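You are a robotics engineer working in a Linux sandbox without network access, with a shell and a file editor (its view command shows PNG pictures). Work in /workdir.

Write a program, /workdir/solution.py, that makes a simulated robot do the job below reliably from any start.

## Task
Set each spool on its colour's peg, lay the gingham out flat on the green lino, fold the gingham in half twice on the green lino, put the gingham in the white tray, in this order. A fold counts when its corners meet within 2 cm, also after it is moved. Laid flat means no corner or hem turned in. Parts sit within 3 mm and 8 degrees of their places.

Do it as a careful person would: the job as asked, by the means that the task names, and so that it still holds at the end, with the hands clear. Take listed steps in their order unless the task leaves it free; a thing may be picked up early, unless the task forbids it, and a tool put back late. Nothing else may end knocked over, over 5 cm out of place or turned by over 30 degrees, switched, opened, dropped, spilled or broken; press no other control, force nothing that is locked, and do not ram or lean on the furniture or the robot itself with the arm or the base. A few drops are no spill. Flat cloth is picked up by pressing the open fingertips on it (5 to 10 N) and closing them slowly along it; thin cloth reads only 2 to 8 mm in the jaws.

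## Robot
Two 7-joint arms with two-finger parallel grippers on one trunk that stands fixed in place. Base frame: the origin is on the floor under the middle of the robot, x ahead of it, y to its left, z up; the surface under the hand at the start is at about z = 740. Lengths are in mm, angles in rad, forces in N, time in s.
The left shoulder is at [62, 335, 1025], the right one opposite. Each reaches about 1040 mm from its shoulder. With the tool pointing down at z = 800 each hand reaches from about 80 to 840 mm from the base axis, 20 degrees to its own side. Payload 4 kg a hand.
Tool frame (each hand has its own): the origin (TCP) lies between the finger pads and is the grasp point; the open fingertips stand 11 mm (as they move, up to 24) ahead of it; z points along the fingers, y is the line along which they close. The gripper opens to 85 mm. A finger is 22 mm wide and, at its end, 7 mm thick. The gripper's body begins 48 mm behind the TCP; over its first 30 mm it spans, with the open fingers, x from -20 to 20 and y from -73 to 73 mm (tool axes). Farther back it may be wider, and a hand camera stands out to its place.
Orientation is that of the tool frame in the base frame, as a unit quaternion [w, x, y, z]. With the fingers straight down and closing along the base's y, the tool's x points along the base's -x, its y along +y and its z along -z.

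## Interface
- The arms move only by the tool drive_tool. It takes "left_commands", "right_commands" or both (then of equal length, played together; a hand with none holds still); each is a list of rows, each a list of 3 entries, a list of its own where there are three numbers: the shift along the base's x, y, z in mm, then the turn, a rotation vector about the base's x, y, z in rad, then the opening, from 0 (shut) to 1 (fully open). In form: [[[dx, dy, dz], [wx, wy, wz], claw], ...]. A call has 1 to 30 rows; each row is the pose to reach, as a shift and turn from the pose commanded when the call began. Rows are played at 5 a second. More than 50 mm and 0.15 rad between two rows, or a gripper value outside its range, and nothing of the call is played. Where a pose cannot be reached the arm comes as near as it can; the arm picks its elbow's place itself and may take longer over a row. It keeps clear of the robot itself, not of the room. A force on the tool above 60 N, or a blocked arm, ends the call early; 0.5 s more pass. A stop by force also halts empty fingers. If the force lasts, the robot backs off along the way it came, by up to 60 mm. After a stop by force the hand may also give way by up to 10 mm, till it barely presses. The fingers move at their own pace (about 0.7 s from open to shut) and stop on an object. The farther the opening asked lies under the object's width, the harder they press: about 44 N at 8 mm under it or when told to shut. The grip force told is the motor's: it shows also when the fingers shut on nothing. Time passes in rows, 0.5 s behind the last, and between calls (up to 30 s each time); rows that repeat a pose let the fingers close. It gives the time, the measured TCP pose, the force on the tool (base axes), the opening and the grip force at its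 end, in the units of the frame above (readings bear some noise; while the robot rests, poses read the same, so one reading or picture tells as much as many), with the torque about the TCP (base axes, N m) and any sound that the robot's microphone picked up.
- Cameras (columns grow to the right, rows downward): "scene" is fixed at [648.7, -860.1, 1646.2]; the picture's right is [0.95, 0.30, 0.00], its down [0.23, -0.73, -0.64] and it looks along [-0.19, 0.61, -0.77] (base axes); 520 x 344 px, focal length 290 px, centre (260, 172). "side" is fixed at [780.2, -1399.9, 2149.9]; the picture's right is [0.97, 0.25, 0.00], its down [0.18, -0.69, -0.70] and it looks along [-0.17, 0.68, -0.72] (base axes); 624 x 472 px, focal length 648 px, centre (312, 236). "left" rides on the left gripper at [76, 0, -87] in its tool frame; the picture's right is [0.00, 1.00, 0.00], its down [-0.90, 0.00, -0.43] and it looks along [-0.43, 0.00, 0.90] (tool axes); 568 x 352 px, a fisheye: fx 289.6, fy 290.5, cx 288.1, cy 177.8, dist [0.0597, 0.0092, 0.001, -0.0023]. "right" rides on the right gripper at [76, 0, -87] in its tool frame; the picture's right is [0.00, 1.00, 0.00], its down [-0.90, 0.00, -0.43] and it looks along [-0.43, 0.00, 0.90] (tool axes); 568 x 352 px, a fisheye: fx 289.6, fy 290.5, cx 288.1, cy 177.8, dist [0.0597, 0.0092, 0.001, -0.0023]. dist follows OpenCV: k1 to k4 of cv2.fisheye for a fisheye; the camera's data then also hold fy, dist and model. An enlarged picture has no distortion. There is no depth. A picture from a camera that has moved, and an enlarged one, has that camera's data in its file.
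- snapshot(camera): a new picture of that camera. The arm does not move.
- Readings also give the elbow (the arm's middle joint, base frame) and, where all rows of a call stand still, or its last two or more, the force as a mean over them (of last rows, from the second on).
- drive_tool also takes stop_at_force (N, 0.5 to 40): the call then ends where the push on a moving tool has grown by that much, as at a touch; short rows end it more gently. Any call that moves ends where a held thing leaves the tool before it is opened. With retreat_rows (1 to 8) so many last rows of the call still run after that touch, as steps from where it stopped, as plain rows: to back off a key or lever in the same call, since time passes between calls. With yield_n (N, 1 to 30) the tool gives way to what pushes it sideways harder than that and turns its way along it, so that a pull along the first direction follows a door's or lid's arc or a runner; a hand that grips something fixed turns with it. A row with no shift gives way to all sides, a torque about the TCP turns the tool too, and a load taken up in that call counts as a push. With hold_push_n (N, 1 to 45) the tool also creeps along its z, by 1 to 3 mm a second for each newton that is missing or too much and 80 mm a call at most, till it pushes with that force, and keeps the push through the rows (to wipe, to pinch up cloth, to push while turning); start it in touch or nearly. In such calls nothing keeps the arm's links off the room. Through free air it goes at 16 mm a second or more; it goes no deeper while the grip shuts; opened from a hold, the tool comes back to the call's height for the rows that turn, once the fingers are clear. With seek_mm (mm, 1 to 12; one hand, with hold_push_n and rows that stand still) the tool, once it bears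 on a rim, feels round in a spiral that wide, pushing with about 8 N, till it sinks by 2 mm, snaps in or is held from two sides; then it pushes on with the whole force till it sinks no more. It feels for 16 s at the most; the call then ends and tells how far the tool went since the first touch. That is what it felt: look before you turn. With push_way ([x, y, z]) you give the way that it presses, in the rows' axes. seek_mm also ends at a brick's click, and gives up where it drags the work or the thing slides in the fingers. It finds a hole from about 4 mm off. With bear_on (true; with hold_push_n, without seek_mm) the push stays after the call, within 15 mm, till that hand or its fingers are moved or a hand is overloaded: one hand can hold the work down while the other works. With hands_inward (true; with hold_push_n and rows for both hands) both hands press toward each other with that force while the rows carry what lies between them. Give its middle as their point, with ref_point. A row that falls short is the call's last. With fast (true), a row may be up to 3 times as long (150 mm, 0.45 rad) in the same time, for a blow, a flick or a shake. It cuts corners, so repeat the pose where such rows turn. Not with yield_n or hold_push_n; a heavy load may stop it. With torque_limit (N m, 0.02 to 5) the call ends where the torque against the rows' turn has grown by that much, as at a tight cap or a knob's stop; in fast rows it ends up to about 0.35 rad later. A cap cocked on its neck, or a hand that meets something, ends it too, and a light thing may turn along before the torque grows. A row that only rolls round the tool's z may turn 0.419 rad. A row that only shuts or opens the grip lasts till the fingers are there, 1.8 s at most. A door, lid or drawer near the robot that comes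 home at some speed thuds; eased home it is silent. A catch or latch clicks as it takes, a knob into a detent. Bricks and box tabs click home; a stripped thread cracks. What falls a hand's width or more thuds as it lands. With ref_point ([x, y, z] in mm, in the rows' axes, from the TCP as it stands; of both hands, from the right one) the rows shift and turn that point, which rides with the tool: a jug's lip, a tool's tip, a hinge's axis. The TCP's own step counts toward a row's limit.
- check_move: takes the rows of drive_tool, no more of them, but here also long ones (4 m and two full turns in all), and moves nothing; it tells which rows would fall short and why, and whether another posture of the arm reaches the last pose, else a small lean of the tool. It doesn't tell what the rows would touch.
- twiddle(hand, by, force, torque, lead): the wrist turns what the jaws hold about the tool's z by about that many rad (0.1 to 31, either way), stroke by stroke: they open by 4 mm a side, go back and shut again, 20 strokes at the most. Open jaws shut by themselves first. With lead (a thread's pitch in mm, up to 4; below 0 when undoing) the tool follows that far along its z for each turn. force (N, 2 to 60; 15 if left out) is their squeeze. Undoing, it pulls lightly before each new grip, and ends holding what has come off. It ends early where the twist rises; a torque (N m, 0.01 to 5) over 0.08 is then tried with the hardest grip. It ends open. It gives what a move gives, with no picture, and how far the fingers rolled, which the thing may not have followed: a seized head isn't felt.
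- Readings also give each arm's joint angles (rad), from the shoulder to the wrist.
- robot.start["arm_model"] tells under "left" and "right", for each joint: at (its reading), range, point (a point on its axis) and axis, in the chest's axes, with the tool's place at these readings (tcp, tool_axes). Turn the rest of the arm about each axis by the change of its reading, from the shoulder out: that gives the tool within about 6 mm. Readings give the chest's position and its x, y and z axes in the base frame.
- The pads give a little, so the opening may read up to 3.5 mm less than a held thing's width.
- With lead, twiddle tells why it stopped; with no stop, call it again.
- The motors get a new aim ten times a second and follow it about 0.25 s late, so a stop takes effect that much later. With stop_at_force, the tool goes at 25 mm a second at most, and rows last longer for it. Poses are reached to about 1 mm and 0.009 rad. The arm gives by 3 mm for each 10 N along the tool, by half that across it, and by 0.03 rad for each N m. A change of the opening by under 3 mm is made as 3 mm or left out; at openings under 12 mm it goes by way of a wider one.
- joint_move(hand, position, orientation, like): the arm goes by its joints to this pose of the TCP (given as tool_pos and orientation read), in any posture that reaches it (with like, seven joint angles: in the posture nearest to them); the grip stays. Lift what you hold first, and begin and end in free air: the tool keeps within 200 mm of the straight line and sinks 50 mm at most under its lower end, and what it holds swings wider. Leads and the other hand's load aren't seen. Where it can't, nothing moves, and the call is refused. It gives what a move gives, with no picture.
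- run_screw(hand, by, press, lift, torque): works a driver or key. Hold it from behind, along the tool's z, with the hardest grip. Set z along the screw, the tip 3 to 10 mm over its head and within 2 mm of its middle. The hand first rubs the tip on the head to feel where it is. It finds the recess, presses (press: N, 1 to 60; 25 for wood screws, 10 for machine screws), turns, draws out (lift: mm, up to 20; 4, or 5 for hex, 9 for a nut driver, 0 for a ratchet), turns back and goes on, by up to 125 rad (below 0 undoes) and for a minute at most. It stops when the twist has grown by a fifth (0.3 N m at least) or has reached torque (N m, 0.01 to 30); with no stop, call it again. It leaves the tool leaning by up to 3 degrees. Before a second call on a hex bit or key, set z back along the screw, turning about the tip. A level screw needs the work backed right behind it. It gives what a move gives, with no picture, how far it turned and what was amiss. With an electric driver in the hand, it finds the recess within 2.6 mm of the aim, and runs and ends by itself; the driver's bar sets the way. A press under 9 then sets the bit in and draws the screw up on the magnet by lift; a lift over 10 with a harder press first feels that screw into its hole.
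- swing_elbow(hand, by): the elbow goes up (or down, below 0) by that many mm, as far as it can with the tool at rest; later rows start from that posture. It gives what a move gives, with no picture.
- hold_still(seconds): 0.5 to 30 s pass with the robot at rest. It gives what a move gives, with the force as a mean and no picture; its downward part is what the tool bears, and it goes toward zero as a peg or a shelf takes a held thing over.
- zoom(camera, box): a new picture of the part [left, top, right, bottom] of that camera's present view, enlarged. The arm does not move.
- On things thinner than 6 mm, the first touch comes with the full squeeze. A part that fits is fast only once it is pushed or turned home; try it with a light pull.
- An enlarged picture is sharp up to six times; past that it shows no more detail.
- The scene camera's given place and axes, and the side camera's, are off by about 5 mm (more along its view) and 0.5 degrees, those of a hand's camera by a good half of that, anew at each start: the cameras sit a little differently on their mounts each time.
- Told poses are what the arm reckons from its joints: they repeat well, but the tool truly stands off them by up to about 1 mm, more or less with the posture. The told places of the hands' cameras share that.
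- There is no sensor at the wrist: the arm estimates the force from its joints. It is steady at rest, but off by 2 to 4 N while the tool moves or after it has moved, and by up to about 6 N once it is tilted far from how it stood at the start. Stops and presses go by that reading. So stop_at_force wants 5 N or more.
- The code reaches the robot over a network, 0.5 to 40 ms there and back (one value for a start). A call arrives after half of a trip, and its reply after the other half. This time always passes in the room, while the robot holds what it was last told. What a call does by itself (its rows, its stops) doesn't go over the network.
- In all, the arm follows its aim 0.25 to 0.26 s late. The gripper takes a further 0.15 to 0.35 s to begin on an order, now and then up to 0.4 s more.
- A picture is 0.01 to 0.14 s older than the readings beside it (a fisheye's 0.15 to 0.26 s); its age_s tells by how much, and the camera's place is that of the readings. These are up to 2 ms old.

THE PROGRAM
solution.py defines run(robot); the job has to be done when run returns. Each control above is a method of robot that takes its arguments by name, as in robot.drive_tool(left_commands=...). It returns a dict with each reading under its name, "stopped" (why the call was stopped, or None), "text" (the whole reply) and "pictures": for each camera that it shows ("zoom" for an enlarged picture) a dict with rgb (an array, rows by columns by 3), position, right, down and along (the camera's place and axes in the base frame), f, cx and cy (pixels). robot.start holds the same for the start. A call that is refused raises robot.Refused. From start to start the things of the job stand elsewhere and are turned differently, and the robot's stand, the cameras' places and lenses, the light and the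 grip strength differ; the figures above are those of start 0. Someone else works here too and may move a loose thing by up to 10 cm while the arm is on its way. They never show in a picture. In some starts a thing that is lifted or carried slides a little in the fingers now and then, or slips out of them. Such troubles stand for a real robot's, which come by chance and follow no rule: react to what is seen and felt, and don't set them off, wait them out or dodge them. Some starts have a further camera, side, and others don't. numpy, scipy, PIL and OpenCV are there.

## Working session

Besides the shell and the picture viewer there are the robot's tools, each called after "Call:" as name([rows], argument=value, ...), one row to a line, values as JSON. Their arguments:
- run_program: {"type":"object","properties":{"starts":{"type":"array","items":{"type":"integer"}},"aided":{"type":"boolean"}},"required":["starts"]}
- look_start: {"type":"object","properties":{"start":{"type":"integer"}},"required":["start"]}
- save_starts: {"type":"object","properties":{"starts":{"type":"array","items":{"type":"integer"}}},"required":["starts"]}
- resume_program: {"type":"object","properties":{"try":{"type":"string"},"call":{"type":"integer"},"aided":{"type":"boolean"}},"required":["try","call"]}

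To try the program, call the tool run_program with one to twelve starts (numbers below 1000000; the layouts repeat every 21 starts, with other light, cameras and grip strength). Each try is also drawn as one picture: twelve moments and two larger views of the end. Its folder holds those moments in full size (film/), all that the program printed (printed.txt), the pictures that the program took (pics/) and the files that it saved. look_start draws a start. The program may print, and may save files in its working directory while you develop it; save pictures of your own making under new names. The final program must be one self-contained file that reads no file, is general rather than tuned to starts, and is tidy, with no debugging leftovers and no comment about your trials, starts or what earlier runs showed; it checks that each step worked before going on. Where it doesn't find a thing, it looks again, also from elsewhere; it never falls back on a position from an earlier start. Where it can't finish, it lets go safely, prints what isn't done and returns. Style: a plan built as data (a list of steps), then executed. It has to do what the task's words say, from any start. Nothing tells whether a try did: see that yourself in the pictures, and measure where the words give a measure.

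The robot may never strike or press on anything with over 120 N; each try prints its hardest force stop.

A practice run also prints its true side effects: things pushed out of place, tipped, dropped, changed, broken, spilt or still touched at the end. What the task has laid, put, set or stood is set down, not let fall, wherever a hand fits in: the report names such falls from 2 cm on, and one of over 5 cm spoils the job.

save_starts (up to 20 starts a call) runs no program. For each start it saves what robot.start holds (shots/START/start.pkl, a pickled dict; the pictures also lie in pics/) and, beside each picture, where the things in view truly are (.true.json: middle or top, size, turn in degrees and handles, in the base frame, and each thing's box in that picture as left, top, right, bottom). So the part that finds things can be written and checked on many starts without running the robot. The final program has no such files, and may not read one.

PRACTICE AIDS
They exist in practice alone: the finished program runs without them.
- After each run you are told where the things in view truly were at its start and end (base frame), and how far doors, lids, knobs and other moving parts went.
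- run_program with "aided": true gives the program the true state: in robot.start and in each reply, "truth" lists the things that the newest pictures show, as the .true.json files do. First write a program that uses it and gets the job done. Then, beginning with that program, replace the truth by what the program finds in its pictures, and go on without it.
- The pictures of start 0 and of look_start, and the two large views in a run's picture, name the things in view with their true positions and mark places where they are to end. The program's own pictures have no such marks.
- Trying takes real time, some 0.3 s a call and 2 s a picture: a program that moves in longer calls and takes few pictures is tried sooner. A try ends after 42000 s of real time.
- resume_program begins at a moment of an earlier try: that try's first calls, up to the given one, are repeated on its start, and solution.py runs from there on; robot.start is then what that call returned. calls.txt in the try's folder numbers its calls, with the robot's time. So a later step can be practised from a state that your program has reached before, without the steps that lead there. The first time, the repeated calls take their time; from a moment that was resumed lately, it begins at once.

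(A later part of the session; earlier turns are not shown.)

```bash
cd /workdir && cat dev/e77.py; echo ------; cat dev/x.py; echo -----; cat dev/clog.py; echo ----; cat dev/log.py
```

```text
def run(robot):
    global GL; GL=()
    B=begin(robot,3000); l,r,p=KNOWN[os.getcwd().split('start')[-1]]; B.offsets={'left':np.array(l),'right':np.array(r)}
    A=B.arms; A.rest(); C=Cloth(B,None,None); F=Folder(C,None); C.place=np.array(p)
    P=dict(seed=75,steps=(36,30),at=36,push=10,tilt=.88,roll=.85,drag=250,stop=0,endz=24,up=4,loop=62); P.update(VAR.get(RUN,{})); print(P)
    O,Q=np.array([674,-47.5]),np.array([480.5,-48]); r=unit(O-Q); a=across(r); line=heading(r); half=178
    q0=Q+P['at']*r; o0=O-16*r
    def corner(q): return q.p+tip_ahead(q.width)*q.axes[:,2]-11*q.axes[:,0]
    def jaw(xy,z,w,roll=0.):
        q=tilted(Pose((0,0,0),line+np.pi,P['tilt']*r,w),at(roll*r,0)); return q.shifted(at(xy,TABLE+z)-corner(q))
    op=reachable('right',over_table(o0,line+np.pi,44).shifted(6*UP))
    B.park('right'); B.swing_to('left',jaw(q0,170,85)); B.swing_to('right',op.shifted(150*UP))
    C.pinch({'right':op},12); C.rise(['right'],P['seed']-28); state('pinched O'); B.go('left',jaw(q0,40,85))
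    for w in P['steps']:
        B.go('left',jaw(q0,9,85)); C.press(['left'],P['push']); z=corner(A.pose('left'))[2]-TABLE
        C.bear({'left':[jaw(q0,z,v) for v in np.linspace(85,w,6)[1:]]},P['push']); state(f"hem arch {z:.1f} {corner(A.pose('left'))}")
        A.go('left',jaw(q0,4+P['up'],w)); peek(B,['left'],box=(154,80,422,348))
        if w!=P['steps'][-1]: A.go('left',jaw(q0,12,85))
    A.go('left',*[jaw(q0,4+P['up'],v) for v in (min(w,15),0,0)]); A.rest(); state('pinched'); peek(B,['left'],box=(154,80,422,348))
    if P['stop']==1: return
    def stage(u,z,t=0.):
        th=t*P['roll']; o=tilted(Pose((0,0,0),line+np.pi,width=0),at(min(th,.7)*r,0)); po=at(o0+(u-P['loop']*np.sin(th))*a,TABLE+z+P['loop']*np.cos(th)); o=reachable('right',o.but(p=po+8*UP))
        return {'left':jaw(q0+u*a,z,0,th),'right':o.shifted(po-held_point(o))}
    h=half-P['loop']-16; u0=150; u1=u0-P['drag']
    C.move_abreast([stage(0,50),stage(0,h+25),stage(u0,h+25,1)],step=30); A.rest(1); state(f'hang {uv(-a)}'); peek(B,['left'],box=(114,0,462,348))
    if P['stop']: return
    C.move_abreast([stage(u0,h,1),stage(u1+.65*P['drag'],h-25,1)]+[stage(u1+b,z,1) for b,z in ((60,36),(30,28),(0,P['endz']))],step=25); state(f'laid {miss()} {uv(-a)}')
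    A.grip({'left':14}); B.go('left',A.pose('left').shifted(at(-60*r,0)),A.pose('left').shifted(at(-60*r,60)),step=10); state(f'hem out {miss()} {uv(-a)}')
    now=A.pose('right'); A.go('right',now.shifted(at(-12*a,TABLE+24-held_point(now)[2])),step=12)
    A.move({'right':[A.pose('right').but(width=22)]*2})
    A.move({'right':[A.pose('right').shifted(at(-s*.5*a,s)) for s in (25,70)]},step=12); state(f'FOLD {miss()} {uv(-a)}')
    B.go_home(); c=Q+90*r+(u1+30)*a; top(Map([B.look('right',c,330,box=WIDE)],TABLE+8,c,130,.5))
VAR={193:dict(steps=(44,43,13),up=1,at=28,seed=80,loop=80,roll=.95),194:dict(steps=(44,43,42,13),up=1,at=28,seed=90,loop=98,roll=.95,drag=210)}
------
import os
def TC(): return np.array(TRUTH['gingham']['own_corners'],float)
KNOWN={'8':([-.2,1.4,-3.8],[.8,3.2,.1],[510.,-47]),'18':([1.5,-2.5,0],[-.8,1.4,1.7],[510.,-93])}
RUN=int(os.getcwd().split('/')[-1][:3])
def start(robot):
    B=begin(robot,2000); l,r,p=KNOWN[os.getcwd().split('start')[-1].split('_')[0]]; B.offsets={'left':np.array(l),'right':np.array(r)}
    C=Cloth(B); C.place=np.array(p); C.far_end=780; return B,C,B.arms
PICS=[]
def peek(B,hands=HANDS,box=(204,130,372,298)):
    for h in hands:
        PICS.append(cv2.resize(B.robot.zoom(camera=h,box=list(box))['pictures']['zoom']['rgb'][:,:,::-1],(330,330),interpolation=cv2.INTER_AREA))
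def wide(B,xy,half=230,cam='side'):
    s=B.robot.start['pictures'].get(cam) or SIDECAM
    d=np.array(xy,float)-s['position']; u=np.array([d@s['right'],d@s['down']])/(d@s['along'])*s['f']+[s['cx'],s['cy']]; r=half*s['f']/(d@s['along'])
    PICS.append(cv2.resize(B.robot.zoom(camera=cam,box=[int(v) for v in (*(u-r),*(u+r))])['pictures']['zoom']['rgb'][:,:,::-1],(330,330),interpolation=cv2.INTER_AREA))
def top(view): PICS.append(cv2.resize(np.ascontiguousarray(view.rgb[::-1,:,::-1].clip(0,255).astype(np.uint8)),(330,330),interpolation=cv2.INTER_AREA))
def dump(cols=5):
    P=PICS+[np.zeros_like(PICS[0])]*(-len(PICS)%cols)
    cv2.imwrite('peek.jpg',np.vstack([np.hstack(P[i:i+cols]) for i in range(0,len(P),cols)]))
def miss():
    T=TC(); D=np.linalg.norm(T[:,None]-T[None],axis=-1); return np.round(np.sort(D[np.triu_indices(4,1)])).astype(int).tolist()
-----

def gtruth():
    g=TRUTH.get('gingham')
    return (np.round(g['own_corners']).astype(int).tolist(),g['lies_open']) if g else None
SHOWN=[0]; CUR={}
def show(view,outline,corners,tag=''):
    im=np.ascontiguousarray(view.rgb[:,:,::-1].clip(0,255).astype(np.uint8)); px=lambda p:tuple(np.round((np.array(p[:2])-view.origin)/view.grain).astype(int).tolist())
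    cv2.polylines(im,[np.round((outline-view.origin)/view.grain).astype(np.int32)],True,(255,0,0),1)
    g=gtruth()
    for t in g[0] if g else []: cv2.circle(im,px(t),6,(255,0,255),2)
    im=np.ascontiguousarray(im[::-1])
    for c in corners:
        if c.quality>0.04:
            x,y=px(c.xy-24*unit(c.hems[0].along+c.hems[1].along)); cv2.putText(im,'%d'%(100*c.quality),(x-12,len(im)-y+6),0,0.75,(0,255,255),2)
    SHOWN[0]+=1; big=len(im)>280
    cv2.imwrite(f"{'v' if big else 'c'}{TRUTH.get('call',0):03d}.jpg",im)
    print(stamp(),'see' if big else ' close',[(np.round(c.xy).astype(int).tolist(),round(float(c.quality),2))+((round(min(norm(c.xy-t[:2]) for t in g[0])),) if g else ()) for c in corners[:4 if big else 1] if c.quality>0.04],g[1] if g and big else '')
def state(tag):
    r=CUR['B'].arms.last; i=lambda v:np.round(v).astype(int).tolist()
    print(stamp(),tag,*[f"{h[0]}{i(r[h+'_tool_pos'])} w{r[h+'_gripper_width']}" for h in HANDS if CUR['B'].arms.asked[h]<30],*(gtruth() or ()))
FINE=[0]
def ENOUGH(): return FINE[0]>=0
def begin(robot,limit):
    LIMIT[0]=limit; B=CUR['B']=Bench(Spy(robot)); return B
----

import time, pickle
np.set_printoptions(precision=1,suppress=True,linewidth=170)
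TRUTH={}; LIMIT=[1e9]
class Spy:
    def __init__(self,robot): self.r=robot; self.start=robot.start; self.Refused=robot.Refused; self.n=0; self.keep(robot.start)
    def keep(self,r):
        for t in r.get('truth') or []: TRUTH[t['name']]=t
        if 'clock' in r: TRUTH['clock']=r['clock']
        for h in HANDS:
            if h+'_elbow' in r and r[h+'_elbow'][2]<960: print(stamp(),'ELBOW',h,r[h+'_elbow'])
        return r
    def __getattr__(self,k):
        f=getattr(self.r,k)
        def g(**kw):
            if TRUTH.get('clock',0)>LIMIT[0]: raise SystemExit
            self.n+=1; TRUTH['call']=self.n; return self.keep(f(**kw))
        return g
def stamp(): return f"[{TRUTH.get('call',0)} t{TRUTH.get('clock',0):.0f}]"
def note(S,spool,grasp,room):
    T=[(norm(np.array(t['centre'][:2])-spool.xy),n,t) for n,t in TRUTH.items() if 'spool' in n]
    tr=''
    if T: _,n,t=min(T); tr=f"{n[:5]} T{t['tilt']} z{t['centre'][2]} err{spool.xy-t['centre'][:2]}"
    print(stamp(),'spool',spool.xy,None if spool.axis is None else round(np.degrees(heading(spool.axis))),tr,grasp.use,'yaw',round(grasp.pose.yaw,2),'lean',grasp.lean,'w',grasp.width,'room',round(room,1))
_move=Arms.move
def _m(self,paths,**kw):
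    ok=_move(self,paths,**kw)
    if not ok and not ('stop_at_force' in kw and self.last['stopped'] and 'as much as' in self.last['stopped']):
        print(stamp(),'  NOT OK',{h:(np.round(p[-1].p),round(p[-1].yaw,2),np.round(p[-1].lean,2),np.round(self.pose(h).p),round(self.pose(h).yaw,2),self.last[h+'_joint angles']) for h,p in paths.items()},str(self.last['stopped'])[:160],[l[:200] for l in self.last['text'].split('\n') if not l.startswith(('left_','right_','chest','clock')) and 'joints allow' not in l][:2])
    return ok
Arms.move=_m
```

```bash
cd /workdir && cat dev/bench.py dev/seecloth.py dev/tray.py
```

```text
# ---------------------------------------------------------------- the hands at the table

LOOK_LEAN = 0.245
CLEAR_Z = TABLE + 125
HOME_POSTURE = [-0.3, 0.25, -0.25, 1.55, 0.05, 1.38, 0.0]


class Trouble(Exception):
    """A move or a grip did not go as it should."""


def hand_shape(pose):
    """Balls (x, y, z, radius) that fill the hand."""
    half, tip = pose.width / 2, tip_ahead(pose.width)
    finger = [(x, half + 4.5, tip - back, 4.5) for x in (-7, 0, 7) for back in (4.5, 12)]
    finger += [(x, half + 8, tip - back, 8) for x in (-4, 4) for back in (22, 34)]
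    finger += [(0, half + 16, -28, 16), (0, 25 + half / 2, -55, 22)]
    body = [(0, 0, -70, 25), (0, 0, -105, 45), (0, 0, -150, 48), (0, 0, -200, 48), (0, 0, -260, 50),
            (76, 0, -98, 28), (50, 0, -125, 28), (-45, 0, -135, 26)]
    balls = np.concatenate([finger, np.array(finger) * [1, -1, 1, 1], body])
    return np.column_stack([pose.p + balls[:, :3] @ pose.axes.T, balls[:, 3]])


def clearance(view, levels, pose):
    """The hand's least distance from the things in levels, which maps a height to the distance from those that high."""
    balls, least = hand_shape(pose), 1e3
    for height, distance in levels.items():
        over = np.maximum(balls[:, 2] - height, 0)
        low = over < balls[:, 3]
        if low.any():
            least = min(least, (view.at(distance, balls[low, :2]) - np.sqrt(balls[low, 3] ** 2 - over[low] ** 2)).min())
    return least


def eye_pose(hand, xy, height, yaw=None, width=FULL_OPENING):
    """The pose in which the hand's camera looks down on this place from that height over the table."""
    yaw = mid_yaw(hand, xy) if yaw is None else easy_yaw(hand, xy, yaw)
    pose = Pose((0, 0, 0), yaw, -LOOK_LEAN * toward(yaw), width)
    pose = pose.but(p=at(xy, TABLE + height) - pose.axes @ CAMERA_AT)
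    wrist = pose.p - HAND_LENGTH * pose.axes[:, 2] - SHOULDER[hand]
    return pose.shifted(unit(wrist) * (np.clip(norm(wrist), 285, 690) - norm(wrist)))


def parked(hand):
    place = np.array([400.0, side_of(hand) * 480, TABLE + 330])
    return Pose(place, mid_yaw(hand, place))


class Bench:
    """The robot's hands and cameras, and what they have seen of the table."""

    def __init__(self, robot):
        self.robot, self.arms = robot, Arms(robot)
        self.offsets, self.gains = {hand: np.zeros(3) for hand in HANDS}, {}
        self.overview, self.table = [], None

    def move(self, paths, **options):
        if not self.arms.move(paths, **options):
            raise Trouble(self.arms.last["stopped"] or "a pose is out of reach")

    def go(self, hand, *poses, **options):
        self.move({hand: poses}, **options)

    def travel(self, hand, goal, height=CLEAR_Z):
        """Goes to the goal by a way that stays over what is on the table."""
        now = self.arms.pose(hand)
        rise, fall = (pose.but(p=at(pose.p, max(pose.p[2], height))) for pose in (now, goal))
        steps = [rise] if now.p[2] < height - 5 else []
        steps += [within_reach(hand, rise.blend(fall, t)) for t in (0.25, 0.5, 0.75)] + [fall]
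        if goal.p[2] < height:
            steps += [fall.blend(goal, t) for t in (0.4, 0.7, 0.88, 1)]
        self.go(hand, *steps)

    def travel_both(self, goals):
        """Takes the hands to their goals together, over what is on the table."""
        paths = {}
        for hand, goal in goals.items():
            rise, fall = (pose.but(p=at(pose.p, max(pose.p[2], CLEAR_Z))) for pose in (self.arms.pose(hand), goal))
            paths[hand] = [within_reach(hand, rise.blend(fall, t)) for t in (0, 0.25, 0.5, 0.75)]
            paths[hand] += [fall, fall.blend(goal, 0.5), fall.blend(goal, 0.85), goal]
        self.move(paths)

    def picture(self, hand, box=ABOVE_FINGERS):
        self.arms.rest()
        shot = self.robot.zoom(camera=hand, box=list(box))["pictures"]["zoom"]
        if hand not in self.gains:
            self.gains[hand] = white_balance(shot["rgb"])
        return Picture(shot, self.offsets[hand], self.gains[hand])

    def look(self, hand, xy, height, yaw=None, box=ABOVE_FINGERS):
        self.travel(hand, eye_pose(hand, xy, height, yaw))
        return self.picture(hand, box)

    def park(self, hand):
        """Takes the hand out of the other one's way."""
        if norm(self.arms.pose(hand).p - parked(hand).p) > 20:
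            self.travel(hand, parked(hand))

    def lift_clear(self, hand):
        """Raises the hand well over everything on the table, its fingers pointing down."""
        now = self.arms.pose(hand)
        if now.p[2] < TABLE + 240:
            first = now.but(p=now.p + 45 * UP, lean=now.lean * min(1, 0.8 / max(norm(now.lean), 0.1)))
            middle = mid_yaw(hand, now.p)
            high = Pose(at(now.p, TABLE + 260), np.clip(now.yaw, middle - 2, middle + 2), width=now.width)
            self.arms.go(hand, first, reachable(hand, within_reach(hand, high)))

    def swing_to(self, hand, pose):
        """Goes by the joints to this pose high over the table, the elbow up and a little outward."""
        self.lift_clear(hand)
        x, y, z, w = Rotation.from_matrix(pose.axes).as_quat()
        try:
            self.arms.last = self.robot.joint_move(hand=hand, position=pose.p.tolist(), orientation=[w, x, y, z],
                                                   like=HOME_POSTURE)
        except self.robot.Refused:
            self.arms.go(hand, pose)

    def go_home(self):
        for hand in HANDS:
            self.lift_clear(hand)
        for hand in sorted(HANDS, key=lambda h: self.arms.pose(h).p[0]):
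            self.swing_to(hand, parked(hand))

    def untwist(self):
        """Goes home if an arm has worked itself into a twisted posture."""
        for hand in HANDS:
            _, shoulder, upper_arm, _, forearm, wrist, _ = self.arms.last[hand + "_joint angles"]
            if max(abs(upper_arm), abs(forearm)) > 1.2 or wrist < 0 or shoulder < -0.45:
                print(stamp(), "untwist", hand, self.arms.last[hand + "_joint angles"])  # dev
                return self.go_home()

    def look_with_both(self, places, height):
        """A wide picture from each hand, the cameras on the inner side."""
        self.travel_both({hand: eye_pose(hand, xy, height, np.pi / 2 + np.pi * (hand == "right"))
                          for hand, xy in zip(HANDS, places)})
        return [self.picture(hand, WIDE) for hand in HANDS]

    def survey(self):
        """Looks the whole table over and finds the lino."""
        self.map_table(self.look_with_both(((530, 330), (530, -230)), 500) +
                       self.look_with_both(((530, 50), (530, -510)), 500))

    def get_ready(self):
        self.go_home()
        self.survey()
        self.calibrate()

    def calibrate(self):
        """Measures where the hands' cameras sit, against bare lino."""
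        for hand in HANDS:
            self.park(other(hand))
            reach = np.linalg.norm(self.table.xy - SHOULDER[hand][:2], axis=-1)
            aim = self.free_place(self.table, (480, 0), (reach < 570) & (self.table.xy[..., 0] > 380)) + [60, 0]
            self.travel(hand, Pose(at(aim, TABLE + 130), easy_yaw(hand, aim, np.pi, 2 * np.pi)))
            self.offsets[hand] = camera_offset(self.picture(hand, FINGERTIPS))
        for hand, picture in zip(itertools.cycle(HANDS), self.overview):
            picture.eye = picture.eye + self.offsets[hand] @ picture.axes
        self.map_table(self.overview)
        self.park("right")

    def map_table(self, pictures):
        self.overview, self.table = pictures, Map(pictures, TABLE, (540, -85), np.array([400, 640]), 2.0)
        view = self.table
        patches = [patch for patch in view.outlines(view.grown(view.grown(view.lino, -8), 8)) if area(patch) > 60 ** 2]
        if not patches or area(patches[0]) < 300 ** 2:
            raise Trouble("the green lino is not in sight")
        self.lino = view.filled(cv2.boxPoints(cv2.minAreaRect(np.vstack(patches).astype(np.float32))))

    def on_lino(self, xy, margin=0.0):
        return self.table.at(self.table.grown(self.lino, margin), xy) > 0.5

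    def free_place(self, view, near, allowed, ignored=False):
        """A place on the lino with plenty of room round it, drawn toward near."""
        bare = view.grown(view.grown(view.lino | ignored, 3), -3) & self.on_lino(view.xy)
        merit = np.minimum(view.distance(~bare), 130) - 0.15 * np.linalg.norm(view.xy - near, axis=-1)
        return view.xy[np.unravel_index(np.where(allowed, merit, -1e4).argmax(), merit.shape)]


def within_reach(hand, pose):
    """The pose, raised if that takes the wrist far enough from the shoulder."""
    wrist = pose.p - HAND_LENGTH * pose.axes[:, 2] - SHOULDER[hand]
    return pose.shifted(UP * max(np.sqrt(max(275 ** 2 - wrist[:2] @ wrist[:2], 0)) - wrist[2], 0) * (norm(wrist) < 275))


def off_shoulder(hand, pose):
    """The pose, leaning about its TCP toward the shoulder as far as it takes to keep the wrist from there."""
    inward = unit(SHOULDER[hand][:2] - pose.p[:2])
    for angle in np.arange(0, 0.6, 0.03):
        trial = pose.but(lean=pose.lean + angle * inward)
        if norm(trial.p - HAND_LENGTH * trial.axes[:, 2] - SHOULDER[hand]) > 275:
            return trial
    return pose


# ---------------------------------------------------------------- finding the cloth

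SIDE, CHECK = 360.0, 21.7
FROM_SIDE, FROM_HEM = 45.0, 10.0


class Hem:
    """A place at the cloth's edge, the way the edge runs there and the way into the cloth."""

    def __init__(self, xy, along, inward):
        self.xy, self.along, self.inward = xy, along, inward


class Corner:
    """A tip of an outline, the edges a little way from it, and how much it looks like a flat true corner (0 to 1)."""

    def __init__(self, xy, hems, quality):
        self.xy, self.hems, self.quality = xy, hems, quality

    def hem_toward(self, xy):
        return max(self.hems, key=lambda hem: hem.along @ (xy - self.xy))


def evenly(outline):
    """The outline as smooth points a millimetre apart, counterclockwise."""
    closed = np.vstack([outline, outline[:1]])
    closed[:-1] = np.mean([np.roll(outline, k, 0) for k in range(-2, 3)], 0)
    closed[-1] = closed[0]
    run = np.concatenate([[0], np.cumsum(np.linalg.norm(np.diff(closed, axis=0), axis=1))])
    points = np.column_stack([np.interp(np.arange(0, run[-1]), run, closed[:, i]) for i in (0, 1)])
    return points if cv2.contourArea(points.astype(np.float32), oriented=True) > 0 else points[::-1]


def fit_edge(points):
    """The middle of the points, the way they run and how far they stray from that line."""
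    middle = points.mean(0)
    _, spread, axes = np.linalg.svd(points - middle, full_matrices=False)
    return middle, axes[0] * np.sign(axes[0] @ (points[-1] - points[0])), spread[1] / np.sqrt(len(points))


def crossing(a, e, b, f):
    """Where the line through a along e meets the line through b along f."""
    return a + e * np.linalg.lstsq(np.column_stack([e, -f]), b - a, rcond=None)[0][0]


def tint_at(view, places):
    tint = view.at(np.log(view.rgb[..., 0] / view.rgb[..., 2]), places)
    return tint - tint.mean()


def checks_along(view, xy, edges):
    """The share of the pattern at a corner that is made up of stripes along its two edges."""
    places = lattice(*[np.arange(3, 44)] * 2)
    tint = tint_at(view, xy + places @ np.array(edges))
    powers = [max(abs(np.mean(tint * np.exp(2j * np.pi * places[:, i] / (CHECK * k)))) ** 2 for k in (0.89, 0.945, 1))
              for i in (0, 1)]
    return 4 * np.sqrt(powers[0] * powers[1]) / max(tint.var(), 1e-4)


def stripes(view, xy, way, inward, depth):
    """The stripes that run inward from this place, as a wave along that way: 1j if one begins there, -1j if one ends."""
    places = lattice(np.linspace(-CHECK, CHECK, 44, endpoint=False), np.arange(4, depth))
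    return np.mean(tint_at(view, xy + places @ np.array([way, inward])) * np.exp(2j * np.pi * places[:, 0] / CHECK))


def find_corners(view, outline):
    """The outline's tips, those most like a true corner first."""
    points = evenly(outline)
    ahead, behind = (np.roll(points, k, 0) - points for k in (-22, 22))
    angle = np.arctan2(ahead[:, 0] * behind[:, 1] - ahead[:, 1] * behind[:, 0], np.sum(ahead * behind, 1)) % (2 * np.pi)
    sharpest = np.min([np.roll(angle, k) for k in range(-22, 23)], 0)
    corners = []
    for i in np.flatnonzero((angle <= sharpest) & (angle < 2.4)):
        def edges(first, last):
            return [fit_edge(points[(i + s * np.arange(first, last)) % len(points)]) for s in (1, -1)]

        (a, e, stray_e), (b, f, stray_f) = edges(7, 44)
        meet = crossing(a, e, b, f)
        blunt = np.linalg.norm(points - meet, axis=1).min()
        xy = meet if blunt < 7 else points[i]
        shape = np.exp(-(e @ f / 0.45) ** 2 - (max(stray_e, stray_f) / 2.5) ** 2 - (max(blunt - 2.5, 0) / 5) ** 2)
        beside = lattice([-9], np.arange(-9, 30, 3))
        free = view.at(view.seen & (view.warmth < 0.11), xy + np.vstack([beside, beside[:, ::-1]]) @ np.array([e, f]))
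        hems = [Hem(middle + way * (FROM_SIDE - (middle - xy) @ way), way, s * across(way))
                for s, (middle, way, _) in zip((1, -1), edges(20, 75))]
        corners.append(Corner(xy, hems, shape * free.mean() ** 2 * checks_along(view, xy, (e, f))))
    return sorted(corners, key=lambda corner: -corner.quality)


class Sheet:
    """The four-sided figure that fits an outline, and how far the outline falls short of it."""

    def __init__(self, outline):
        points = evenly(outline)
        corners = cv2.boxPoints(cv2.minAreaRect(points.astype(np.float32))).astype(float)
        corners = np.array(sorted(corners, key=lambda corner: heading(corner - points.mean(0))))
        for band in (40, 15, 8):
            lines = []
            for a, b in zip(corners, np.roll(corners, -1, 0)):
                along, inside = (points - a) @ (b - a) / norm(b - a) ** 2, (points - a) @ across(unit(b - a))
                near = (abs(along - 0.5) < 0.42) & (abs(inside) < band)
                lines.append(fit_edge(points[near])[:2] if near.sum() > 30 else (a, unit(b - a)))
            corners = np.array([crossing(*lines[i - 1], *lines[i]) for i in range(4)])
        self.corners, self.middle, self.area = corners, corners.mean(0), area(outline)
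        self.sides = np.linalg.norm(np.roll(corners, -1, 0) - corners, axis=1)
        rims = [np.linspace(corners[i - 1], corners[i], 80) for i in range(4)]
        self.flaw = -min(cv2.pointPolygonTest(points.astype(np.float32), tuple(p), True) for p in np.vstack(rims))

    def is_flat(self):
        return self.sides.min() > SIDE - 12 and self.flaw < 8 and 0.995 < self.area / SIDE ** 2 < 1.1

    def edge_middles(self, way):
        """The middles of the four edges, counterclockwise from the one that lies that way."""
        middles = (self.corners + np.roll(self.corners, -1, 0)) / 2
        return np.roll(middles, -np.argmax(middles @ way), 0)

    def extent(self, way):
        """The lengths of the two sides that run most nearly that way."""
        first = np.argmax((np.roll(self.corners, -1, 0) - self.corners) @ way / self.sides)
        return self.sides[[first, first - 2]]


# ---------------------------------------------------------------- the tray

TRAY_HALF, TRAY_INSIDE, TRAY_RIM, TRAY_PLAY = 130.0, 126.0, TABLE + 30, 42.0


def whiteness(view):
    return view.seen & (view.saturation < 0.25) & (view.rgb[..., 2] > 1.15 * view.ground[..., 2])


def fit_tray(view, near):
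    """The middle of the white square that lies about there and the way its sides run, most nearly along -y; or None."""
    white, side = blur(whiteness(view), 1.5), np.linspace(-100, 100, 9)
    best = np.array([near[0], near[1], -np.pi / 2])
    for span, swing, gap in ((104, np.pi / 4, 11), (10, 0.1, 3), (2, 0.02, 1.5)):
        trials = best + lattice(*[np.linspace(-limit, limit, 27) for limit in (span, span, swing)])
        cos, sin = np.cos(trials[:, 2:]), np.sin(trials[:, 2:])

        def share(half):
            u, v = np.vstack([lattice(side, [-half, half]), lattice([-half, half], side)]).T
            return view.at(white, trials[:, None, :2] + np.stack([cos * u - sin * v, sin * u + cos * v], -1)).mean(1)

        contrast = share(TRAY_HALF - gap) - share(TRAY_HALF + gap)
        if gap > 10 and contrast.max() < 0.45:
            return None
        best = trials[contrast.argmax()]
    return best[:2], toward(wrap(best[2] + np.pi / 2, np.pi / 2) - np.pi / 2)


class Tray:
    """Finds the white tray, and slides it a little if it is in the way."""

    def __init__(self, bench):
        self.bench, self.arms = bench, bench.arms
        self.middle, self.way, self.picture, self.slid = None, None, None, False

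    def find(self):
        """Looks at the tray from straight above."""
        bench = self.bench
        table = bench.table
        depth = table.distance(~whiteness(table)) * bench.lino
        brightest = table.xy[np.unravel_index(depth.argmax(), depth.shape)]
        bench.park("left")
        for place in [self.middle] * (self.middle is not None) + [brightest] + list(lattice((420, 620), (-450, -250, -50))):
            for _ in range(3):
                self.picture = bench.look("right", place, 430, box=WIDE)
                found = fit_tray(Map([self.picture], TRAY_RIM, place, 290), place)
                if not found:
                    break
                if norm(found[0] - place) < 45:
                    self.middle, self.way = found
                    return
                place = found[0]
        raise Trouble("the tray is not in sight")

    def slide(self, by):
        """Pushes the tray that far along its sides, with both open fingers on its wall."""
        hand, wall = "right", self.middle - (TRAY_HALF + 11) * self.way
        pose = Pose(at(wall, TABLE + 12 + tip_ahead(FULL_OPENING)), easy_yaw(hand, wall, heading(self.way)))
        self.bench.travel(hand, pose.shifted(at(-16 * self.way, 0)))
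        self.slid = True
        self.arms.go(hand, pose.shifted(at(by * self.way, 0)), stop_at_force=20)
        self.bench.go(hand, *[self.arms.pose(hand).shifted(at(-10 * self.way, rise)) for rise in (0, 60)])

    def overhang(self, outline):
        """How far the outline reaches beyond the inside of the tray."""
        return abs((outline - self.middle) @ np.array([self.way, across(self.way)]).T).max() - TRAY_INSIDE
```

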